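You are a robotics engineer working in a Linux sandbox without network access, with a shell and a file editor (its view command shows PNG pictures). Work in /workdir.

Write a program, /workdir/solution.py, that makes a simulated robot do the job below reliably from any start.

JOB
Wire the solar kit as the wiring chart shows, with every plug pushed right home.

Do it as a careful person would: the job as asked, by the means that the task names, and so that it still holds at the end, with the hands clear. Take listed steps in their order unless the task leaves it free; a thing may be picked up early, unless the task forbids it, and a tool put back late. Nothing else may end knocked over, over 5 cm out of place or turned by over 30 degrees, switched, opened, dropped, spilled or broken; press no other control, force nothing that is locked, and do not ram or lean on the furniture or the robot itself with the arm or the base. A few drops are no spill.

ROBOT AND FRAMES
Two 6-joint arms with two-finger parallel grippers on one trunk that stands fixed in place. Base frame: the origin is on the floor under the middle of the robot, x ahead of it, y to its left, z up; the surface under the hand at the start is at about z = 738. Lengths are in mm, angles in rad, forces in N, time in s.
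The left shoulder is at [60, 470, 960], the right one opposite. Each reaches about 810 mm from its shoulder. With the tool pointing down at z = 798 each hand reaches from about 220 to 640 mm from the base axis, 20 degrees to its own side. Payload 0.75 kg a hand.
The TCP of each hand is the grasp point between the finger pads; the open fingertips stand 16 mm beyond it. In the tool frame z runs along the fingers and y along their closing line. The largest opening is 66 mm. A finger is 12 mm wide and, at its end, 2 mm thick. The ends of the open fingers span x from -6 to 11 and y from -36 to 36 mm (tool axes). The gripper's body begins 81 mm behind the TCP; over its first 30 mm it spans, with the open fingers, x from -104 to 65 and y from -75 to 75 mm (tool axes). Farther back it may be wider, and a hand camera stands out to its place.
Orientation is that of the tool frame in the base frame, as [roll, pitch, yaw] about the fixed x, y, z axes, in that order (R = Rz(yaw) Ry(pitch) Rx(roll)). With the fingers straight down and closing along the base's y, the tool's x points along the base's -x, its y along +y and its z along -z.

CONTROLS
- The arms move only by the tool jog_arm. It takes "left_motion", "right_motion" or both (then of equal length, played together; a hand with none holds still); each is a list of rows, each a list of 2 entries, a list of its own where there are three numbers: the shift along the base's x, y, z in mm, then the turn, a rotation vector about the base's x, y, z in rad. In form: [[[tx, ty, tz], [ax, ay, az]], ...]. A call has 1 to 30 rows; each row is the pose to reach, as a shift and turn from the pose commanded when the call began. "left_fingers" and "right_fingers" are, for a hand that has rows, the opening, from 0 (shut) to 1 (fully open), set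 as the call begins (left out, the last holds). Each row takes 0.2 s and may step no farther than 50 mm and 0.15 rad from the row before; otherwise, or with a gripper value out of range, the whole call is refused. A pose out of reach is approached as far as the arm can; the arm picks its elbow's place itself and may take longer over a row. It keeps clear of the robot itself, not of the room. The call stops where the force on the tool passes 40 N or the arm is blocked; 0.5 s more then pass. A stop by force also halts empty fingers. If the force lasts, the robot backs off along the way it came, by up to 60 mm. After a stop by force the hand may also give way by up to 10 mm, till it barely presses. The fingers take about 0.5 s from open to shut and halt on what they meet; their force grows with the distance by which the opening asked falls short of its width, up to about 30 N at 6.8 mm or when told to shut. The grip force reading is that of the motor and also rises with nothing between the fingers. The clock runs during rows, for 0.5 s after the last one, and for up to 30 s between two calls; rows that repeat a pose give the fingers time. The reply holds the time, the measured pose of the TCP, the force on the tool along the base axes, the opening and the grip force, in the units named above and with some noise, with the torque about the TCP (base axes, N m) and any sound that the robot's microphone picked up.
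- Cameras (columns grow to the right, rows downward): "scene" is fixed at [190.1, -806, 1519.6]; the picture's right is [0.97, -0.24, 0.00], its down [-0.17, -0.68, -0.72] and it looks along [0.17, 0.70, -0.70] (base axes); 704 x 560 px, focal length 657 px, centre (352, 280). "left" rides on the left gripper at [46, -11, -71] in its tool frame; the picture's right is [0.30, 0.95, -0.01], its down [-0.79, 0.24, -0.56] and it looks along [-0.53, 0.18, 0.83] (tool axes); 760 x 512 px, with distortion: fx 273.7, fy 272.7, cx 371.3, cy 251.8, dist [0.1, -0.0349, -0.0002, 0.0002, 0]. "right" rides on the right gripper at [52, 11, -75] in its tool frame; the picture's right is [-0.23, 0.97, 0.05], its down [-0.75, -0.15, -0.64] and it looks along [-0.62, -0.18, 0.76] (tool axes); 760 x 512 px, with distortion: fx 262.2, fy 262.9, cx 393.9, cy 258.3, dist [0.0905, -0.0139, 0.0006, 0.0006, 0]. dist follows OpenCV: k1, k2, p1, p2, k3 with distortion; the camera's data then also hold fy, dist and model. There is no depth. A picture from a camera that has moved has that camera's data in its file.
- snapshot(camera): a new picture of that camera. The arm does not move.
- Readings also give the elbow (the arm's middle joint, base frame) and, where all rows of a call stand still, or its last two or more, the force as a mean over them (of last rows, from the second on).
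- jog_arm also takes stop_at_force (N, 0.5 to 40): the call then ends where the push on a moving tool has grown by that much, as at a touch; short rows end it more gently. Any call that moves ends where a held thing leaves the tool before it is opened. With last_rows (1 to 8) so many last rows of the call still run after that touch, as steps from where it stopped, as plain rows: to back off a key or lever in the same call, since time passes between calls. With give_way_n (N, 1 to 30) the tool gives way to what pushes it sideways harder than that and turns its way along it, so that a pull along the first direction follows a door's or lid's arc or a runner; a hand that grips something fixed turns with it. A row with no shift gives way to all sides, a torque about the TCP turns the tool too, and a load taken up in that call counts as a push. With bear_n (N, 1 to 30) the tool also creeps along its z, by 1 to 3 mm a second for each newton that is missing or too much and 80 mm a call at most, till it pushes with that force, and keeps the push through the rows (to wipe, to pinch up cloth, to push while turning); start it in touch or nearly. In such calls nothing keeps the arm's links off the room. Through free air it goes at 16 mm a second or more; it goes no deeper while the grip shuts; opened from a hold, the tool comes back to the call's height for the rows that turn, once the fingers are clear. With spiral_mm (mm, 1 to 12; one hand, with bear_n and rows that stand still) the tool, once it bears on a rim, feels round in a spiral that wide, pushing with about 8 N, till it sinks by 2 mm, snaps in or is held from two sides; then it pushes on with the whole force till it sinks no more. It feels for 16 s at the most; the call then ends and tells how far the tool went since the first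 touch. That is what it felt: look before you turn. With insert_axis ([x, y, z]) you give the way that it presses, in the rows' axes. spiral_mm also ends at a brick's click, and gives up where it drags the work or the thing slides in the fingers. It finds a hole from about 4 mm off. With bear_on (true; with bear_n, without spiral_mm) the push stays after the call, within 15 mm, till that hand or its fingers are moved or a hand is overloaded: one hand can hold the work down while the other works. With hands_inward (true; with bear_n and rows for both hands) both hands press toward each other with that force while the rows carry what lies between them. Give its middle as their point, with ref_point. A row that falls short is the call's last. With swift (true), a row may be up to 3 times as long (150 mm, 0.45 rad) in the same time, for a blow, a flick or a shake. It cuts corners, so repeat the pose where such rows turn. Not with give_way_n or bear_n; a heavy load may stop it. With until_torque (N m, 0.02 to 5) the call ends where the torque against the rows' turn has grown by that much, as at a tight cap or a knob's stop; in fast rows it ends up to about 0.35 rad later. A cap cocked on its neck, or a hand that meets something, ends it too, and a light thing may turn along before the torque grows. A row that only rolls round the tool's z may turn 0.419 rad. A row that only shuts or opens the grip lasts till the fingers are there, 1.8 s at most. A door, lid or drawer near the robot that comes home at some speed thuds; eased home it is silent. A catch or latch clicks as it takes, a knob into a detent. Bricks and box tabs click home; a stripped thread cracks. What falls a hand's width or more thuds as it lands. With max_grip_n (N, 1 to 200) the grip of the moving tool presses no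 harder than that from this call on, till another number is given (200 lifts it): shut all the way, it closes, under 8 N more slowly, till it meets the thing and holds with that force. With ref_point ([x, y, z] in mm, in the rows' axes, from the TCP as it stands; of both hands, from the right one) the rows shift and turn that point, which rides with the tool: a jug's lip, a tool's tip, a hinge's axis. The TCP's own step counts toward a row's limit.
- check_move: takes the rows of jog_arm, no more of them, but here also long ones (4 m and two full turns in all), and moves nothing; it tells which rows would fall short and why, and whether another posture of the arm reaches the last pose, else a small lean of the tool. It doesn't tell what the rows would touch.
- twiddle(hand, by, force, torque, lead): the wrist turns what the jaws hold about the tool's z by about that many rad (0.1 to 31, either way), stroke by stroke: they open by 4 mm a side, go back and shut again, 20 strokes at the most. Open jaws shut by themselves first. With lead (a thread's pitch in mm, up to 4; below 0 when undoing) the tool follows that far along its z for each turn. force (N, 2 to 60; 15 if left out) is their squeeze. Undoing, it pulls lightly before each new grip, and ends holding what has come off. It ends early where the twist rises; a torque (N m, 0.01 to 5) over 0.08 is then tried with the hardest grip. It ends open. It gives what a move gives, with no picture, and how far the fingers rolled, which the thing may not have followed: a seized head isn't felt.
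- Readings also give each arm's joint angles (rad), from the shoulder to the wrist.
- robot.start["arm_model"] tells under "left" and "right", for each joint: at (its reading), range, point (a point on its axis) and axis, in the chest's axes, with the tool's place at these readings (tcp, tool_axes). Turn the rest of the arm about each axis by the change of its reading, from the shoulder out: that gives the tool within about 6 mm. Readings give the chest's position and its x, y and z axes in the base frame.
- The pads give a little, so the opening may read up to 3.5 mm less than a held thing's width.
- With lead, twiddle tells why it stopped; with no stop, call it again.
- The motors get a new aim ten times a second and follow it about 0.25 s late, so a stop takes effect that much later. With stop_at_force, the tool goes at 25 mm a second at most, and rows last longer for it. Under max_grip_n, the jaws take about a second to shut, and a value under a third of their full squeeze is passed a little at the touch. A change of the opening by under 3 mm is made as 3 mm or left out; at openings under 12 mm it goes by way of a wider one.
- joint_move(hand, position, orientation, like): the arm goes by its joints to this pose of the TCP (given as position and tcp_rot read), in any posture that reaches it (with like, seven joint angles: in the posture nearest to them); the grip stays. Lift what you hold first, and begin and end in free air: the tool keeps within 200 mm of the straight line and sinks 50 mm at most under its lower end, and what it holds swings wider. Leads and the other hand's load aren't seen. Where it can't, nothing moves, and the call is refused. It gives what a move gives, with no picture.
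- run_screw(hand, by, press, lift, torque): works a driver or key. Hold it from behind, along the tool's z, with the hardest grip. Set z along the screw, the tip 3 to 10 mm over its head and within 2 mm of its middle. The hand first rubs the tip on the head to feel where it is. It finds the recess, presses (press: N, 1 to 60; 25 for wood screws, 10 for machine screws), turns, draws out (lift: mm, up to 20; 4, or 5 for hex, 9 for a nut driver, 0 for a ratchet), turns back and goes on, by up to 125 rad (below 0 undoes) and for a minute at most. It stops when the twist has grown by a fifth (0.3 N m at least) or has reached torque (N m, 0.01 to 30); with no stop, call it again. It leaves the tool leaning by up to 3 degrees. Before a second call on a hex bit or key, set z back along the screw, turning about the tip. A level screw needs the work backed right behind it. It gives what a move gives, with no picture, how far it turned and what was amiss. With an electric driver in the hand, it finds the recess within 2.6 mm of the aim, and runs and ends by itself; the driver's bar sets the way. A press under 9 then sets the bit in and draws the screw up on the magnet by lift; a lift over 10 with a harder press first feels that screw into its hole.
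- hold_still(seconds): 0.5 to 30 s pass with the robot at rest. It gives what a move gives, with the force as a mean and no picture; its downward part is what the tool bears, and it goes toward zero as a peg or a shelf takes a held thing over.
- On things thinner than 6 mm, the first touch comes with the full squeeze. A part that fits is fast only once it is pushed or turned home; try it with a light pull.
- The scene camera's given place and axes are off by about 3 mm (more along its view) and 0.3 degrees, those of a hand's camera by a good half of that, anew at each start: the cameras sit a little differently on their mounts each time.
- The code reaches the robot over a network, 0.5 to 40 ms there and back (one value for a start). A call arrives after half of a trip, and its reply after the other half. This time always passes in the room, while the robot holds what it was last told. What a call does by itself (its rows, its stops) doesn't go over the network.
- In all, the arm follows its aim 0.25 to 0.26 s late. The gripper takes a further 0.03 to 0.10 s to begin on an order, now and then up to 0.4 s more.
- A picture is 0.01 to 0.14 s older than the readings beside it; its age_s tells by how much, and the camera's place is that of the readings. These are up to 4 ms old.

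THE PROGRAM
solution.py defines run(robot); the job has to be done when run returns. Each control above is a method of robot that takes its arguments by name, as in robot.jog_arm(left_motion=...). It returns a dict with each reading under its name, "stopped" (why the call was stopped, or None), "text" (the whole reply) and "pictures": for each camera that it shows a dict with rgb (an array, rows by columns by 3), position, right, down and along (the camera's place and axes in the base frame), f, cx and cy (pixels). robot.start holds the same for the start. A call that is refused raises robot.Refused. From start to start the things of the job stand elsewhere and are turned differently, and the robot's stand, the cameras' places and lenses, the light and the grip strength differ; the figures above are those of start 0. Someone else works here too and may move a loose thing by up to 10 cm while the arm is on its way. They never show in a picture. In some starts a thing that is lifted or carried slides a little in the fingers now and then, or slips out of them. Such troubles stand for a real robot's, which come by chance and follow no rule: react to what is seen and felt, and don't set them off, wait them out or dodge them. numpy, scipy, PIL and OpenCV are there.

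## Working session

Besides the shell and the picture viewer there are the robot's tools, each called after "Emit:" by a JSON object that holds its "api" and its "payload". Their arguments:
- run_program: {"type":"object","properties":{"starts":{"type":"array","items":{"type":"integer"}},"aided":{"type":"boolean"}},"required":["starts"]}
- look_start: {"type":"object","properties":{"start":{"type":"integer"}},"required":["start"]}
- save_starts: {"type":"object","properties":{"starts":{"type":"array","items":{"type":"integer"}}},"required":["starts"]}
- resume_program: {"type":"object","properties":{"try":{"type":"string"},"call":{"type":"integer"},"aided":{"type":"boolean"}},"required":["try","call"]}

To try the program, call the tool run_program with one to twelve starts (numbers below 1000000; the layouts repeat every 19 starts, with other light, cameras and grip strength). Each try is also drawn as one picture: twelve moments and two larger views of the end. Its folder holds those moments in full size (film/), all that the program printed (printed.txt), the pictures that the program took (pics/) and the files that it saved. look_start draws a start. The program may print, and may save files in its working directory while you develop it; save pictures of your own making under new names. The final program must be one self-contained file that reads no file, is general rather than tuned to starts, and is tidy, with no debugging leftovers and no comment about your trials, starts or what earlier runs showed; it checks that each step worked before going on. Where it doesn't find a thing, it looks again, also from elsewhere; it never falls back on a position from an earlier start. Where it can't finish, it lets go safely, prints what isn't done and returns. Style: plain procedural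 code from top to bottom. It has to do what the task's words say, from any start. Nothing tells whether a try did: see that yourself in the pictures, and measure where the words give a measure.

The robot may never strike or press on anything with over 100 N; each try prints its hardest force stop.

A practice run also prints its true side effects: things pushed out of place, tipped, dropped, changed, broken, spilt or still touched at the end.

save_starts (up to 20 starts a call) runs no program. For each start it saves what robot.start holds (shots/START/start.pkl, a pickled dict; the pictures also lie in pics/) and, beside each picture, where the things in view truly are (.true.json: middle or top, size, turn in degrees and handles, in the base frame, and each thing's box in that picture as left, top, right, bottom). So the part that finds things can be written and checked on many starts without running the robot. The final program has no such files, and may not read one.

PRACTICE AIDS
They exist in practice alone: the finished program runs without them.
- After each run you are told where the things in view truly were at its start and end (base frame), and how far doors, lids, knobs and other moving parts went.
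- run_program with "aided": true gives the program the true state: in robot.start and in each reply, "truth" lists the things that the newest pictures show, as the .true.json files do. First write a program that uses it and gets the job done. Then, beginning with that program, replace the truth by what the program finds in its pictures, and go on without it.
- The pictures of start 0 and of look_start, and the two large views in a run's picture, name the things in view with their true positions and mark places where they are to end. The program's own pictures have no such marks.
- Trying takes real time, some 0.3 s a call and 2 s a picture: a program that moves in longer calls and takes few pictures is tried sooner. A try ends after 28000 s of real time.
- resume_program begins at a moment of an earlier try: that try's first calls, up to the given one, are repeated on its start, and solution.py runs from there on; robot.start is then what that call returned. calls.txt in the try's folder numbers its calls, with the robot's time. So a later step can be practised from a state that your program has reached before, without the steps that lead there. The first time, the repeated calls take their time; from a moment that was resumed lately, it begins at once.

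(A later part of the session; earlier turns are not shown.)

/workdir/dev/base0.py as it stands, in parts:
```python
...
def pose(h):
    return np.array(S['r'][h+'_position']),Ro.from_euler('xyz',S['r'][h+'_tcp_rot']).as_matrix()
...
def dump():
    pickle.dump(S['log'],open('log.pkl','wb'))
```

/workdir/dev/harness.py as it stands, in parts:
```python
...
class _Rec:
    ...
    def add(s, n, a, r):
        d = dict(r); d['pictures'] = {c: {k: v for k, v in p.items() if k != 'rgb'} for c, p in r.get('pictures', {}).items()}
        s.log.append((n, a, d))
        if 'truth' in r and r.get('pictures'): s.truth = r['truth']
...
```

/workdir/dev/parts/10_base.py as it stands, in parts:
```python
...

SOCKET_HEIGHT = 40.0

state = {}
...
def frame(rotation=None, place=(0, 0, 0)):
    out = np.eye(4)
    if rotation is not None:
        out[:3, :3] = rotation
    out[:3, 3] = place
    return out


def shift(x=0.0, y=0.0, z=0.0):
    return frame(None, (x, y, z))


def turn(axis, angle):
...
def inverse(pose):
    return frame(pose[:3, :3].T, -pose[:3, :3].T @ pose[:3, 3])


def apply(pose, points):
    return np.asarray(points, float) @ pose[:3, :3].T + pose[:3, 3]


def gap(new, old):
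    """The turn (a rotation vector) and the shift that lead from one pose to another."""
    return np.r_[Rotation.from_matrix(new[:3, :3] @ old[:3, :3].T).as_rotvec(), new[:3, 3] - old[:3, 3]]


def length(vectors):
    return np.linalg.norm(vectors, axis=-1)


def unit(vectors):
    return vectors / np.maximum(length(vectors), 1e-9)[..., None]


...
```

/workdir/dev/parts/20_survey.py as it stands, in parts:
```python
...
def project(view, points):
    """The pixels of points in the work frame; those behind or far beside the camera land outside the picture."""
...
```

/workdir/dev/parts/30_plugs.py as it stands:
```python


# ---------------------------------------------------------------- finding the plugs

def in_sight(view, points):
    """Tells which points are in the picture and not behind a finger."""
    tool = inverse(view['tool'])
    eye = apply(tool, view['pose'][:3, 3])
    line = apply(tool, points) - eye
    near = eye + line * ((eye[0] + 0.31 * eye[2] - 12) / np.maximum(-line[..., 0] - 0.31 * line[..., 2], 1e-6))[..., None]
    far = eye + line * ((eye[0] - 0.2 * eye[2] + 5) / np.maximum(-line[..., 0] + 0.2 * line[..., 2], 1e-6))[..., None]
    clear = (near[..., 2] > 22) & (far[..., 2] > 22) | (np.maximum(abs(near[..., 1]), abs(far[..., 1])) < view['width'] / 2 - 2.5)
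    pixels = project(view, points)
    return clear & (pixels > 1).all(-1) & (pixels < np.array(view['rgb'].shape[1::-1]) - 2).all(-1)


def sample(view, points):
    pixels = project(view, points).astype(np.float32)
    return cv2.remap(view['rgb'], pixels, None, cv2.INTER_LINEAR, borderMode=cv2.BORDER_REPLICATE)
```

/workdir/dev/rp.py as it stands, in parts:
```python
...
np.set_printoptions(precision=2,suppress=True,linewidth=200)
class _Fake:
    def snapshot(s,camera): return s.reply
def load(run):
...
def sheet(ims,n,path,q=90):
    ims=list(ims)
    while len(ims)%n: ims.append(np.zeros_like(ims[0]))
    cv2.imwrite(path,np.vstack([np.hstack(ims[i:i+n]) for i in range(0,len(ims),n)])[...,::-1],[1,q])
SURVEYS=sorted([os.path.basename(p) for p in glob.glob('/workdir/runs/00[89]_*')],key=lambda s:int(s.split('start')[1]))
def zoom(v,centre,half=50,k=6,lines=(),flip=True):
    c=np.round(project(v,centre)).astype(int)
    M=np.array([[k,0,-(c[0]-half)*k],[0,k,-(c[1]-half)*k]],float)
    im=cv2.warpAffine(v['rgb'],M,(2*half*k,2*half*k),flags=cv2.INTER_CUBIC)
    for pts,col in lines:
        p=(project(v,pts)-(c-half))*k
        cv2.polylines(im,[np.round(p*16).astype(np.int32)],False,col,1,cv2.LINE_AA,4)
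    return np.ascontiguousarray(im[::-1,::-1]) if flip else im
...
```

View /workdir/v/a.jpg

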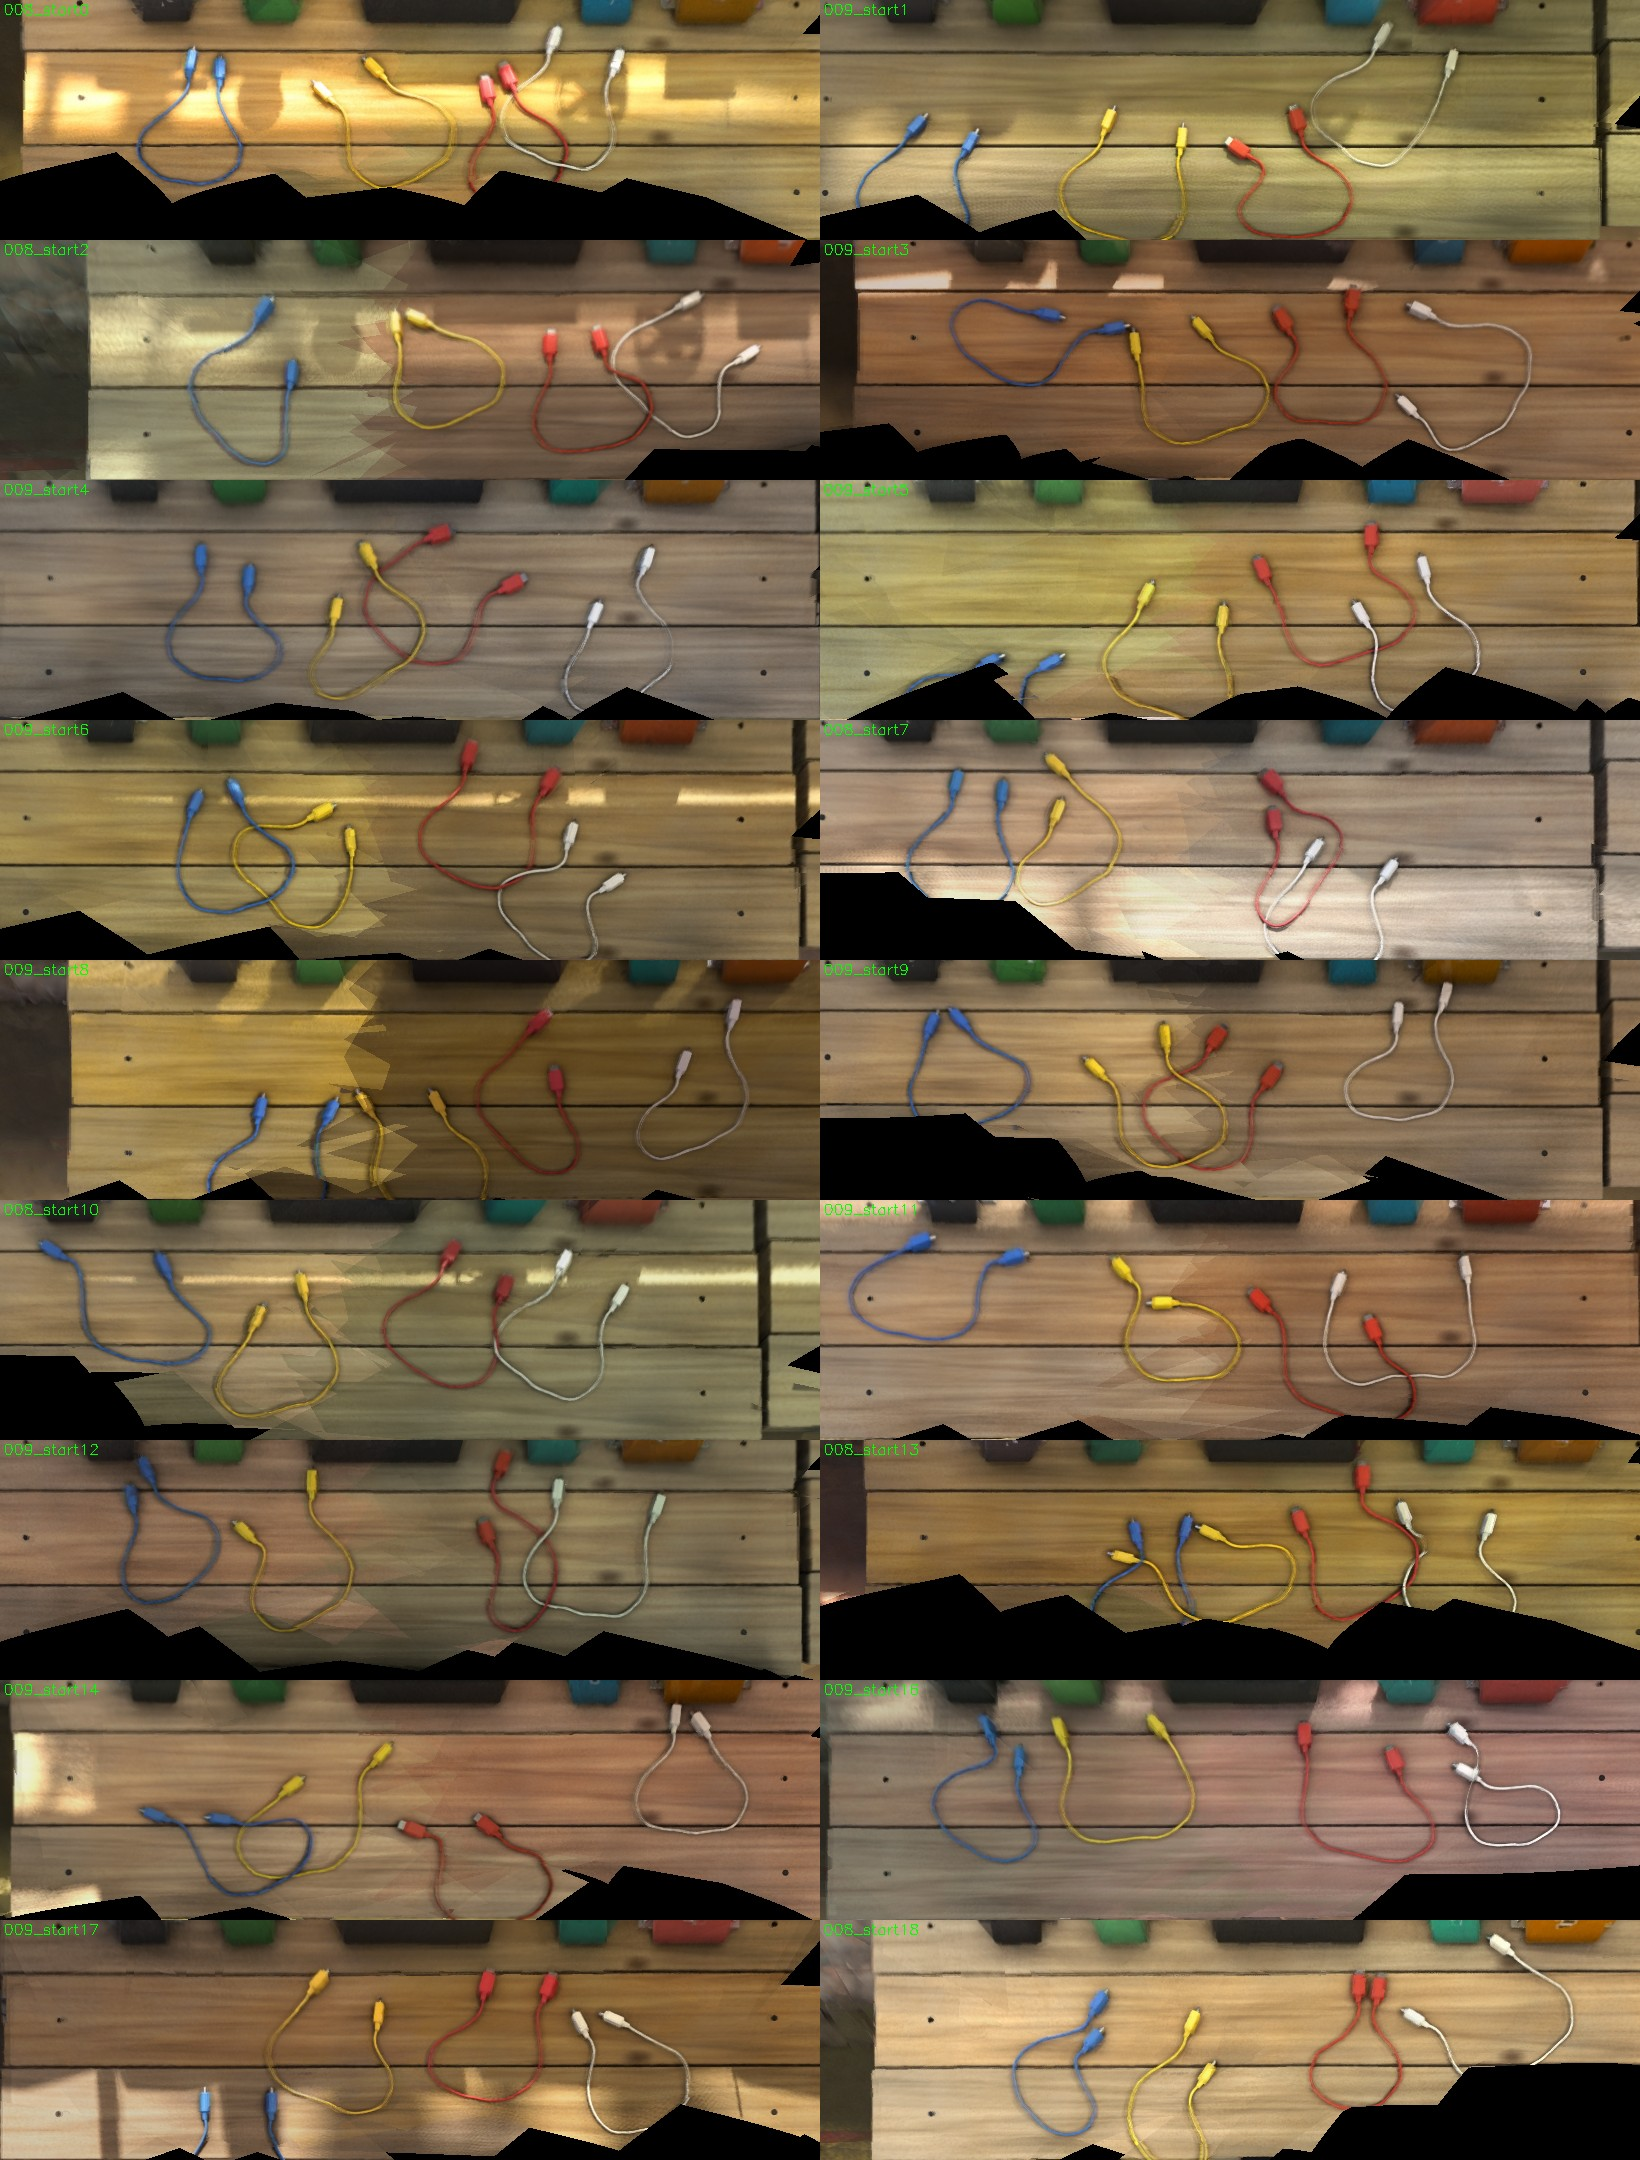

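```bash
cd /workdir; cat > dev/t13.py <<'EOF'
exec(open('/workdir/dev/rp.py').read())
X,Y=np.meshgrid(np.arange(30,-330,-1.5),np.arange(570,-660,-1.5),indexing='ij'); G=np.dstack([X,Y,X*0+6])
col={'blue':(80,120,255),'red':(255,60,60),'white':(255,255,255),'yellow':(255,255,0)}
im=np.zeros((3,600,600,3),np.uint8); pts=[]; H=np.zeros((3,600,600))
def coords(d):
    u=d[...,0]-d[...,1]; v=d[...,2]-(d[...,0]+d[...,1])/2; l=d[...,1]
    return [(np.clip(300+a*170,0,599).astype(int),np.clip(300-b*170,0,599).astype(int)) for a,b in ((u,v),(l,v),(u,l))]
for r in SURVEYS:
    V,T,log=load(r); V=V[:16]
    for v in V:
        o=sample(v,G); m=in_sight(v,G)
        d=np.log(o+8.)-np.log(cv2.medianBlur(o,31)+8.)
        for k,(a,b) in enumerate(coords(d[m&(X<-10)])): np.add.at(H[k],(b,a),1)
        for t in T:
            if 'plug' in t['name']:
                p=apply(state['work'],t['centre']); i,j=int(round((30-p[0])/1.5)),int(round((570-p[1])/1.5))
                if m[i,j]: pts.append((coords(d[i-1:i+2,j-1:j+2].mean((0,1))),col[t['name'].split()[0]]))
im[:]=(np.log(1+H)*18).clip(0,140)[...,None]
for c,cl in pts:
    for k,(a,b) in enumerate(c): cv2.circle(im[k],(int(a),int(b)),1,cl,-1)
for k in range(3):
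    for g in (-1,-.5,0,.5,1): im[k,int(300+g*170),::4]=(0,255,0); im[k,::4,int(300+g*170)]=(0,255,0)
sheet(im,3,'/workdir/v/a.jpg')
EOF
python3 dev/t13.py
```

```text
(no output)
```

View /workdir/v/a.jpg

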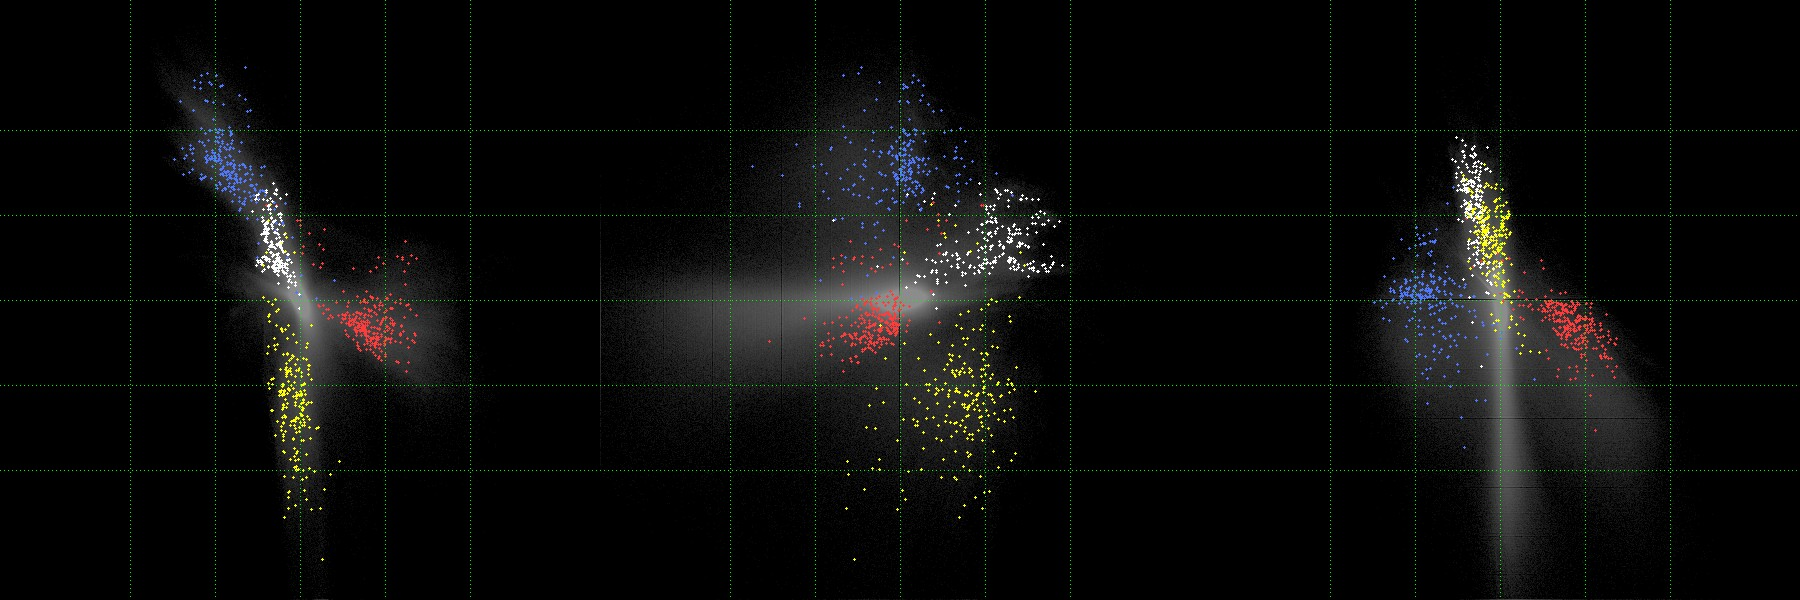

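```bash
cd /workdir; cat >> dev/parts/30_plugs.py <<'EOF'


def ramp(value, low, high):
    return np.clip((value - low) / (high - low), 0, 1)


def colour_shares(rgb, wood):
    """How much each pixel looks like each lead, judged against the colour of the table round it."""
    red, green, blue = np.moveaxis(np.log((rgb + np.float32(8)) / (wood + np.float32(8))), -1, 0)
    warm, cool = red - green, blue - (red + green) / 2
    return {'yellow': ramp(0.3 * green - cool, 0.1, 0.33) * ramp(warm, 0.25, 0.1) * ramp(green, -0.5, -0.1),
            'white': ramp(blue, 0.15, 0.45) * ramp(cool, 0.04, 0.16) * ramp(red, -0.15, 0) * ramp(warm, 0.05, -0.03),
            'blue': ramp(cool, 0.2, 0.5) * ramp(red, 0.2, -0.1) * ramp(blue, -0.3, 0.1) * ramp(warm, -0.1, -0.25),
            'red': ramp(warm, 0.1, 0.28) * ramp(red, -0.4, -0.05)}


def table_maps(views, middle, size):
    """Maps of the leads' colours on the table, from all these pictures, with the place of each cell."""
    x, y = (np.arange(-half, half, CELL) + centre for centre, half in zip(middle, np.divide(size, 2)))
    grid = np.dstack(np.broadcast_arrays(x[:, None], y, PLUG_HALF_HEIGHT))
    maps, total = dict.fromkeys(LEADS, 0), 1e-12
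    for view in views:
        rgb = sample(view, grid)
        wood = cv2.medianBlur(rgb, 31)
        wood[x > -25] = wood[np.argmax(x > -25)]
        weight = in_sight(view, grid) * view['pose'][2, 3] ** 2 / length(grid - view['pose'][:3, 3]) ** 4
        maps = {colour: maps[colour] + weight * share for colour, share in colour_shares(rgb, wood).items()}
        total = total + weight
    return grid, {colour: (maps[colour] / total).astype(np.float32) for colour in LEADS}


def plug_stencil(colour, yaw):
    """Weights that add up to 1 over a plug's body and boot, and count against what lies round them."""
    x, y = CELL * np.mgrid[-24:25, -24:25]
    along, across = x * np.cos(yaw) + y * np.sin(yaw), abs(y * np.cos(yaw) - x * np.sin(yaw))
    outside = np.maximum(abs(along) - 16, across - PLUG_WIDTH[colour] / 2)
    boot = (along < -16) & (along > -32) & (across < 3)
    around = (outside > 2.5) & (outside < 8) & ((along > -16) | (across > 5.5))
    ahead = (along > 20) & (along < 33) & (across < 3)
    flank = (outside < 0) & (across > 2.5)
    parts = (outside < 0, 0.25), (flank, 0.5), (boot, 0.25), (around, -0.9), (ahead, -0.15)
    return sum(weight * part / part.sum() for part, weight in parts).astype(np.float32)


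def plug_guesses(grid, shares, colour, count):
    """The likeliest poses of plugs on a map."""
    yaws = np.radians(np.arange(-180, 180, 12))
    scores = np.array([cv2.filter2D(shares, -1, plug_stencil(colour, yaw), borderType=cv2.BORDER_CONSTANT) for yaw in yaws])
    best, guesses = scores.max(0), []
    for _ in range(count):
        cell = np.unravel_index(best.argmax(), best.shape)
        if best[cell] > 0.15:
            guesses.append((best[cell], frame(None, grid[cell]) @ turn('z', yaws[scores[:, cell[0], cell[1]].argmax()])))
            local = apply(inverse(guesses[-1][1]), grid)
            best[(abs(local[..., 0]) < 28) & (abs(local[..., 1]) < 11)] = 0
    return guesses


def plug_parts(colour):
    """Points whose hulls are a plug's body, boot, pin and top face. Its x runs to the pin and its z is up."""
    angles = np.arange(16) * np.pi / 8
    circle = np.c_[0 * angles, np.cos(angles), np.sin(angles)]
    ball = np.vstack([circle * np.cos(rise) + [np.sin(rise), 0, 0] for rise in np.arange(-4, 5) * np.pi / 8])
    corners = np.mgrid[-1:2:2, -1:2:2, -1:2:2].reshape(3, -1).T
    half = np.array([15, PLUG_WIDTH[colour] / 2, PLUG_HALF_HEIGHT])
    body = (corners[:, None] * (half - 2) + 2 * ball).reshape(-1, 3)
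    boot = np.r_[4 * circle - [15, 0, 0], 3.2 * circle - [25, 0, 0]]
    pin = np.vstack([circle * [0, half[1] - 3.75, 2.5] + [x, 0, 0] for x in (15, PIN_TIP)])
    return body, boot, pin, body[body[:, 2] > half[2] - 0.6]


def plug_outline(colour, eye):
    """Points on the edges that a camera sees of a plug, their outward directions, and which are on its silhouette."""
    ahead = unit(-eye)
    across = unit(np.cross(ahead, [0.01, 0, 1]))
    axes = np.array([across, np.cross(ahead, across)])
    hulls, points, normals, owners = [], [], [], []
    for number, part in enumerate(plug_parts(colour)):
        flat = (part @ axes.T * (length(eye) / ((part - eye) @ ahead))[:, None]).astype(np.float32)
        order = cv2.convexHull(flat, returnPoints=False).ravel()
        order = np.r_[order, order[0]]
        run = np.r_[0, np.cumsum(length(np.diff(flat[order], axis=0)))]
        edge = np.array([np.interp(np.arange(0, run[-1], 2), run, part[order, i]) for i in range(3)]).T
        hulls.append(flat[order])
        points.extend(edge)
        normals.extend(unit(np.cross(np.roll(edge, -1, 0) - np.roll(edge, 1, 0), edge - eye)))
        owners.extend([number] * len(edge))
    points, normals, owners = np.array(points), np.array(normals), np.array(owners)
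    flat = points @ axes.T * (length(eye) / ((points - eye) @ ahead))[:, None]
    body, boot, pin = (np.array([cv2.pointPolygonTest(hull, tuple(point), True) for point in flat]) for hull in hulls[:3])
    outer = (owners == 0) & (boot < 0) | (owners == 1) & (body < 0) & (abs(normals[:, 0]) < 0.9 * length(ahead[1:]))
    inner = ((owners == 3) & (body > 1.5) | (owners == 2) & (body < -1) | (owners == 1) & (body > 0) & (eye[0] < 0))
    return points[outer | inner], normals[outer | inner], outer[outer | inner]


def edge_scores(view, colour, wood, outline, poses):
    """How well a plug in each of these poses lies on the edges in a picture, from 0 to 1."""
    points, normals, outer = outline
    width = max(0.7, 1.3 * length(poses[0, :3, 3] - view['pose'][:3, 3]) / view['focal'][0])
    inside, outside = (sample(view, (points + side * width * normals) @ poses[:, :3, :3].transpose(0, 2, 1) + poses[:, None, :3, 3])
                       for side in (-1, 1))
    step = np.log((inside + np.float32(12)) / (outside + np.float32(12)))
    contrast = np.tanh(length(step - 0.7 * step.mean(-1, keepdims=True)) / 0.25)
    hue = colour_shares(inside, wood)[colour] - colour_shares(outside, wood)[colour]
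    return np.where(outer, 0.5 * contrast + 0.5 * hue, 0.5 * contrast)


def fit_plug(views, colour, pose, freedom):
    """Lays a plug's outline on the pictures. The freedom is the likely turn and shift, in its own axes."""
    chance = np.random.default_rng(0)
    angles = np.arange(40) * np.pi / 20
    ring = np.dstack([pose[0, 3] + np.outer([25, 35, 45], np.cos(angles)), pose[1, 3] + np.outer([25, 35, 45], np.sin(angles)), np.zeros((3, 40))])
    ring[..., 0] = np.minimum(ring[..., 0], -5)
    sights = []
    for view in views:
        outline = plug_outline(colour, apply(inverse(pose), view['pose'][:3, 3]))
        seen, bare = in_sight(view, apply(pose, outline[0])), in_sight(view, ring)
        if seen.mean() > 0.7 and bare.any():
            weight = seen / np.sum(seen * (0.5 + 0.5 * outline[2])) / length(pose[:3, 3] - view['pose'][:3, 3])
            sights.append((view, np.median(sample(view, ring)[bare], 0), outline, weight))
    if not sights:
        return 0, pose
    total = sum(weight @ (0.5 + 0.5 * outline[2]) for _, _, outline, weight in sights)
    steps = chance.normal(size=(500, 6))
    for _ in range(7):
        poses = np.tile(np.eye(4), (len(steps), 1, 1))
        poses[:, :3, :3], poses[:, :3, 3] = Rotation.from_rotvec(steps[:, :3] * freedom[:3]).as_matrix(), steps[:, 3:] * freedom[3:]
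        poses = pose @ poses
        scores = sum(edge_scores(view, colour, wood, outline, poses) @ weight for view, wood, outline, weight in sights) / total
        best = np.argsort(0.002 * (steps ** 2) @ np.greater(freedom, 0) - scores)[:15]
        steps = np.r_[steps[best], np.repeat(steps[best], 10, 0) + chance.normal(size=(150, 6)) * (0.03 + 0.5 * steps[best].std(0))]
    return scores[best[0]], poses[best[0]]
EOF
python3 - <<'EOF'
s=open('/workdir/dev/parts/10_base.py').read()
s=s.replace("SOCKET_HEIGHT = 40.0\n","""# The kit. Sockets are numbered from left to right: panel, lamp, SOLAR, LIGHT, FAN, USB, fan, radio.
LEADS = {'yellow': (0, 2), 'white': (1, 3), 'blue': (6, 4), 'red': (7, 5)}
SOCKET_HEIGHT = 40.0
PLUG_WIDTH = {'yellow': 13.0, 'white': 13.0, 'blue': 13.0, 'red': 18.0}
PLUG_HALF_HEIGHT = 6.0
PIN_TIP = 25.0
CELL = 1.5
""")
open('/workdir/dev/parts/10_base.py','w').write(s)
s=open('/workdir/dev/rp.py').read()
s=s.replace("class _Fake:","time.sleep=lambda s:None\nclass _Fake:")
open('/workdir/dev/rp.py','w').write(s)
EOF
cat > dev/t14.py <<'EOF'
exec(open('/workdir/dev/rp.py').read())
GT={}
for r in SURVEYS:
    V,T,log=load(r); t0=time.time()
    grid,maps=table_maps(V[:16],(-150,-50),(340,1240)); line=r[4:]+' '; GT[r]=[]
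    for c in LEADS:
        tr=[state['work']@shift(*t['centre'])@turn('z',np.radians(t['yaw']+90)) for t in T if t['name']==c+' plug']
        for s,P in plug_guesses(grid,maps[c],c,4):
            f,Q=fit_plug(V,c,P,[0,0,.12,2.5,2,0]); f2,Q2=fit_plug(V,c,P@turn('z',np.pi),[0,0,.12,2.5,2,0])
            e=min((gap(Q,t) for t in tr),key=lambda e:length(e[3:]))
            if length(e[3:])<12: line+=f'{c[0]} {s:.2f}/{f:.2f}/{f2:.2f} ({e[3]:.0f} {e[4]:.0f} {np.degrees(e[2]):.0f}) '; GT[r].append((c,Q))
            else: line+=f'[FALSE {c[0]} {s:.2f}/{f:.2f} {Q[0,3]:.0f}] '
    print(line,'%.1fs'%(time.time()-t0),{tuple(t['size']) for t in T if 'plug' in t['name']}-{(13,12,50),(18,12,49)})
pickle.dump(GT,open('/workdir/dev/gt.pkl','wb'))
EOF
python3 dev/t14.py
```

```text
start0 y 0.74/0.81/0.73 (4 -2 -1) [FALSE y 0.43/0.48 -240] [FALSE y 0.41/0.45 -234] [FALSE y 0.40/0.44 -171] w 0.85/0.77/0.71 (2 -1 0) w 0.83/0.75/0.67 (3 -1 0) [FALSE w 0.71/0.45 -122] [FALSE w 0.61/0.32 -96] b 0.87/0.81/0.73 (5 -1 1) [FALSE b 0.76/0.37 9] [FALSE b 0.73/0.42 7] b 0.71/0.75/0.68 (5 -1 1) r 0.51/0.78/0.69 (3 -1 -1) [FALSE r 0.39/0.39 12] r 0.38/0.71/0.65 (3 -2 -1) [FALSE r 0.35/0.40 -192]  11.9s set()
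start1 y 0.78/0.84/0.73 (3 5 0) y 0.75/0.86/0.74 (4 5 1) [FALSE y 0.66/0.28 7] [FALSE y 0.64/0.26 9] w 0.89/0.81/0.71 (7 5 -0) w 0.84/0.80/0.72 (6 6 1) [FALSE w 0.54/0.47 -77] [FALSE w 0.52/0.42 -40] b 0.79/0.89/0.78 (1 6 1) b 0.72/0.90/0.79 (1 5 0) [FALSE b 0.68/0.43 8] [FALSE b 0.67/0.50 7] r 0.86/0.85/0.75 (5 5 -1) r 0.80/0.82/0.71 (4 4 -0) [FALSE r 0.76/0.38 10] [FALSE r 0.74/0.46 8]  12.0s set()
start2 y 0.58/0.75/0.68 (-4 1 -1) [FALSE y 0.50/0.45 -228] [FALSE y 0.48/0.51 -237] y 0.47/0.71/0.63 (-3 1 1) w 0.92/0.77/0.70 (-2 2 2) w 0.85/0.81/0.76 (-1 2 -1) [FALSE w 0.53/0.40 -69] [FALSE w 0.53/0.53 -148] b 0.85/0.87/0.78 (-3 1 -1) b 0.77/0.84/0.74 (-3 2 1) [FALSE b 0.69/0.35 9] [FALSE b 0.65/0.31 9] r 0.84/0.75/0.67 (-2 1 -0) [FALSE r 0.83/0.43 7] [FALSE r 0.80/0.43 8] r 0.77/0.75/0.67 (-3 2 -0)  12.2s set()
start3 y 0.91/0.86/0.75 (-8 2 1) y 0.89/0.83/0.74 (-6 2 0) [FALSE y 0.54/0.64 -134] [FALSE y 0.50/0.52 -114] w 0.82/0.78/0.69 (-6 2 0) [FALSE w 0.79/0.46 -35] w 0.78/0.84/0.76 (-6 2 1) [FALSE w 0.74/0.42 -34] b 0.88/0.89/0.78 (-8 2 -0) b 0.85/0.87/0.77 (-8 3 0) [FALSE b 0.77/0.33 9] [FALSE b 0.72/0.27 10] r 0.82/0.71/0.62 (-6 3 0) [FALSE r 0.79/0.44 11] r 0.78/0.72/0.65 (-6 2 -0) [FALSE r 0.72/0.48 10]  12.5s set()
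start4 y 0.92/0.85/0.76 (-1 -3 -1) y 0.91/0.85/0.73 (-1 -3 -0) [FALSE y 0.54/0.54 -98] [FALSE y 0.52/0.58 -177] w 0.87/0.76/0.66 (-3 -2 -0) w 0.85/0.74/0.70 (-4 -1 0) [FALSE w 0.50/0.54 -101] [FALSE w 0.49/0.47 -183] b 0.94/0.85/0.76 (0 -2 0) b 0.89/0.84/0.75 (-0 -2 -0) b 0.53/0.58/0.58 (-11 -3 -169) [FALSE b 0.51/0.53 -131] r 0.88/0.82/0.73 (-3 -2 0) r 0.84/0.80/0.72 (-1 -3 1) [FALSE r 0.75/0.39 13] [FALSE r 0.67/0.39 12]  11.6s set()
start5 y 0.86/0.85/0.75 (4 3 -0) y 0.77/0.76/0.65 (4 2 1) [FALSE y 0.47/0.40 -201] [FALSE y 0.47/0.39 -169] w 0.85/0.80/0.70 (3 2 -1) w 0.83/0.84/0.72 (4 3 1) w 0.50/0.52/0.42 (-9 -7 -164) [FALSE w 0.49/0.48 -118] b 0.77/0.91/0.82 (3 3 -0) [FALSE b 0.70/0.42 8] [FALSE b 0.69/0.39 8] [FALSE b 0.44/0.00 -282] r 0.87/0.75/0.64 (4 2 0) r 0.87/0.73/0.65 (4 3 -0) [FALSE r 0.86/0.32 11] [FALSE r 0.82/0.34 9]  10.3s set()
start6 y 0.94/0.85/0.74 (-3 -1 -0) y 0.87/0.88/0.76 (-3 -1 -0) [FALSE y 0.54/0.53 -169] [FALSE y 0.52/0.45 -123] w 0.87/0.85/0.77 (-4 -0 -2) w 0.84/0.80/0.71 (-3 0 1) [FALSE w 0.67/0.47 -82] [FALSE w 0.65/0.38 -83] b 0.91/0.87/0.77 (-3 -0 0) b 0.80/0.88/0.81 (-2 0 -2) [FALSE b 0.72/0.33 10] [FALSE b 0.68/0.34 10] r 0.89/0.76/0.70 (-3 -0 1) r 0.81/0.76/0.69 (-3 -0 0) [FALSE r 0.74/0.39 11] [FALSE r 0.73/0.31 11]  11.9s set()
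start7 y 0.88/0.84/0.74 (-3 1 -1) y 0.87/0.79/0.69 (-3 1 1) [FALSE y 0.55/0.53 -48] [FALSE y 0.52/0.48 -119] w 0.67/0.71/0.62 (-1 1 0) w 0.67/0.71/0.62 (-2 0 -1) [FALSE w 0.45/0.46 -175] [FALSE w 0.40/0.37 -208] b 0.84/0.78/0.69 (-3 2 1) b 0.81/0.80/0.71 (-4 2 0) [FALSE b 0.49/0.56 -71] [FALSE b 0.48/0.51 -93] r 0.83/0.70/0.62 (-2 1 -0) [FALSE r 0.74/0.33 12] [FALSE r 0.74/0.43 10] r 0.72/0.70/0.62 (-2 1 -0)  14.1s set()
start8 y 0.86/0.81/0.72 (-7 -2 -2) y 0.78/0.88/0.76 (-7 -2 0) [FALSE y 0.50/0.44 -211] [FALSE y 0.47/0.55 -220] w 0.91/0.82/0.74 (-7 -1 -1) w 0.89/0.86/0.77 (-8 -2 0) [FALSE w 0.52/0.51 -65] [FALSE w 0.51/0.53 -139] b 0.90/0.92/0.81 (-6 -2 1) b 0.88/0.92/0.82 (-7 -2 -1) [FALSE b 0.76/0.39 9] [FALSE b 0.74/0.39 8] r 0.85/0.79/0.68 (-6 -1 -0) [FALSE r 0.84/0.39 10] r 0.82/0.77/0.69 (-7 -2 0) [FALSE r 0.67/0.36 10]  11.0s set()
start9 y 0.90/0.83/0.72 (3 -1 -0) y 0.89/0.87/0.76 (3 -2 1) [FALSE y 0.53/0.52 -101] [FALSE y 0.50/0.53 -141] w 0.85/0.76/0.69 (4 -1 1) w 0.81/0.72/0.64 (4 -1 0) w 0.52/0.39/0.39 (-9 0 -178) [FALSE w 0.50/0.36 -42] b 0.90/0.86/0.76 (3 -2 1) b 0.88/0.88/0.81 (2 -1 -0) [FALSE b 0.69/0.31 9] [FALSE b 0.67/0.32 10] r 0.88/0.75/0.67 (4 -2 -0) r 0.86/0.76/0.67 (3 -1 0) [FALSE r 0.64/0.41 10] [FALSE r 0.54/0.38 12]  11.0s set()
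start10 y 0.89/0.78/0.68 (0 5 1) y 0.86/0.77/0.66 (-1 4 1) [FALSE y 0.54/0.50 -159] y 0.52/0.59/0.46 (-9 3 176) w 0.88/0.82/0.73 (7 4 2) w 0.77/0.77/0.70 (5 5 1) [FALSE w 0.66/0.47 -82] [FALSE w 0.66/0.35 -81] b 0.86/0.79/0.73 (-2 6 -0) b 0.84/0.83/0.76 (-4 6 1) [FALSE b 0.52/0.43 -93] [FALSE b 0.47/0.28 12] r 0.77/0.73/0.65 (3 5 2) [FALSE r 0.73/0.30 12] [FALSE r 0.73/0.26 13] r 0.67/0.65/0.61 (4 5 -1)  10.8s set()
start11 y 0.88/0.90/0.79 (1 1 0) y 0.85/0.88/0.77 (1 1 1) [FALSE y 0.55/0.50 -84] [FALSE y 0.52/0.48 -119] w 0.88/0.81/0.72 (2 2 1) w 0.83/0.78/0.70 (1 2 1) w 0.54/0.53/0.46 (-7 5 -174) [FALSE w 0.52/0.51 -86] b 0.82/0.84/0.75 (0 2 -1) b 0.80/0.88/0.78 (-1 2 1) [FALSE b 0.74/0.40 9] [FALSE b 0.72/0.43 8] r 0.88/0.82/0.73 (1 1 0) r 0.86/0.81/0.73 (1 2 1) [FALSE r 0.73/0.36 10] [FALSE r 0.65/0.40 11]  13.7s set()
start12 y 0.93/0.83/0.75 (-7 -0 -0) y 0.88/0.81/0.72 (-8 1 -0) [FALSE y 0.66/0.18 3] [FALSE y 0.56/0.58 -43] w 0.79/0.69/0.61 (-7 -1 -0) w 0.73/0.69/0.63 (-8 -1 1) [FALSE w 0.45/0.44 -58] [FALSE w 0.44/0.40 -86] b 0.83/0.72/0.68 (-6 -0 -1) b 0.79/0.72/0.65 (-5 1 1) [FALSE b 0.56/0.26 9] [FALSE b 0.52/0.25 10] r 0.81/0.69/0.65 (-7 -1 0) r 0.74/0.70/0.61 (-7 -1 1) [FALSE r 0.68/0.37 12] [FALSE r 0.61/0.33 10]  13.4s set()
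start13 y 0.89/0.87/0.79 (5 -3 -1) y 0.82/0.91/0.82 (6 -3 1) [FALSE y 0.51/0.61 -225] [FALSE y 0.49/0.49 -119] w 0.81/0.74/0.67 (5 -2 3) w 0.80/0.85/0.76 (3 -2 -1) [FALSE w 0.47/0.55 -112] [FALSE w 0.45/0.54 -96] b 0.85/0.90/0.83 (5 -2 -2) b 0.81/0.80/0.75 (6 -3 1) [FALSE b 0.75/0.39 8] [FALSE b 0.75/0.36 8] r 0.94/0.81/0.73 (4 -2 -1) r 0.87/0.77/0.67 (4 -2 -1) [FALSE r 0.73/0.40 11] [FALSE r 0.59/0.37 10]  11.2s set()
start14 y 0.88/0.85/0.74 (-2 -3 -0) y 0.86/0.81/0.73 (-2 -2 1) [FALSE y 0.51/0.47 -90] [FALSE y 0.49/0.43 -151] w 0.82/0.78/0.70 (-5 -2 -0) w 0.76/0.83/0.71 (-5 -2 -1) [FALSE w 0.48/0.38 -56] [FALSE w 0.47/0.52 -36] b 0.91/0.90/0.80 (0 -3 0) b 0.86/0.88/0.81 (-1 -3 -0) [FALSE b 0.62/0.30 10] [FALSE b 0.61/0.33 9] r 0.81/0.80/0.69 (-3 -2 -1) r 0.80/0.78/0.69 (-2 -2 -1) [FALSE r 0.64/0.41 9] [FALSE r 0.55/0.38 10]  12.5s set()
start16 y 0.83/0.85/0.78 (5 -2 0) y 0.83/0.87/0.78 (4 -2 -1) [FALSE y 0.59/0.49 -52] y 0.59/0.54/0.53 (-5 -5 -170) w 0.79/0.74/0.68 (2 -3 3) w 0.75/0.73/0.67 (1 -3 -2) [FALSE w 0.44/0.41 -71] [FALSE w 0.41/0.40 -126] b 0.87/0.81/0.71 (5 -1 1) b 0.74/0.79/0.72 (5 -3 1) b 0.56/0.62/0.52 (-3 -1 176) b 0.55/0.58/0.61 (-3 -5 -173) r 0.88/0.75/0.68 (3 -3 -0) r 0.82/0.77/0.67 (3 -2 -0) [FALSE r 0.77/0.33 11] [FALSE r 0.77/0.36 10]  13.2s set()
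start17 y 0.88/0.86/0.74 (-4 5 -1) y 0.77/0.84/0.73 (-5 5 1) [FALSE y 0.53/0.37 -81] [FALSE y 0.51/0.51 -127] w 0.88/0.88/0.79 (-3 4 -1) w 0.85/0.85/0.76 (-3 4 2) w 0.54/0.63/0.50 (-5 -0 179) [FALSE w 0.51/0.48 -137] b 0.87/0.90/0.79 (-6 4 -1) b 0.84/0.88/0.77 (-6 4 1) [FALSE b 0.75/0.33 8] [FALSE b 0.73/0.31 10] r 0.90/0.78/0.70 (-4 4 1) r 0.86/0.80/0.72 (-2 4 -0) [FALSE r 0.84/0.31 11] [FALSE r 0.83/0.34 9]  12.1s set()
start18 y 0.91/0.89/0.78 (4 3 -0) y 0.88/0.83/0.73 (4 4 0) [FALSE y 0.52/0.54 -212] [FALSE y 0.50/0.55 -137] w 0.86/0.82/0.70 (6 4 0) w 0.84/0.80/0.72 (5 4 0) [FALSE w 0.50/0.40 -19] w 0.49/0.53/0.41 (1 -6 -167) b 0.78/0.82/0.71 (3 5 1) b 0.77/0.88/0.77 (3 5 1) [FALSE b 0.53/0.30 8] [FALSE b 0.52/0.32 8] [FALSE r 0.83/0.47 9] [FALSE r 0.82/0.48 9] r 0.81/0.75/0.67 (5 5 0) r 0.76/0.77/0.67 (5 4 -0)  11.4s set()
```

```bash
cd /workdir; cat > dev/t15.py <<'EOF'
exec(open('/workdir/dev/rp.py').read())
GT=pickle.load(open('/workdir/dev/gt.pkl','rb')); C=[]
for r in SURVEYS[:12]:
    V,T,log=load(r)
    for c,P in GT[r]:
        for v in V:
            e=apply(inverse(P),v['pose'][:3,3])
            if in_sight(v,apply(P,[[-35,0,0],[35,0,0],[0,12,0],[0,-12,0]])).all() and abs(e[0])<0.55*length(e):
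                px=project(v,apply(P,[[-35,0,0],[35,0,0]])); C.append((length(px[0]-px[1]),c,zoom(v,P[:3,3],60,4,[(apply(P,[p,p+.3*n]),(255,0,255) if o else (0,255,0)) for p,n,o in zip(*plug_outline(c,e))])))
C.sort(key=lambda t:-t[0])
sheet([t[2] for c in LEADS for t in [t for t in C if t[1]==c][:(6 if c=='red' else 2)]],4,'/workdir/v/a.jpg')
EOF
python3 dev/t15.py
```

```text
(no output)
```

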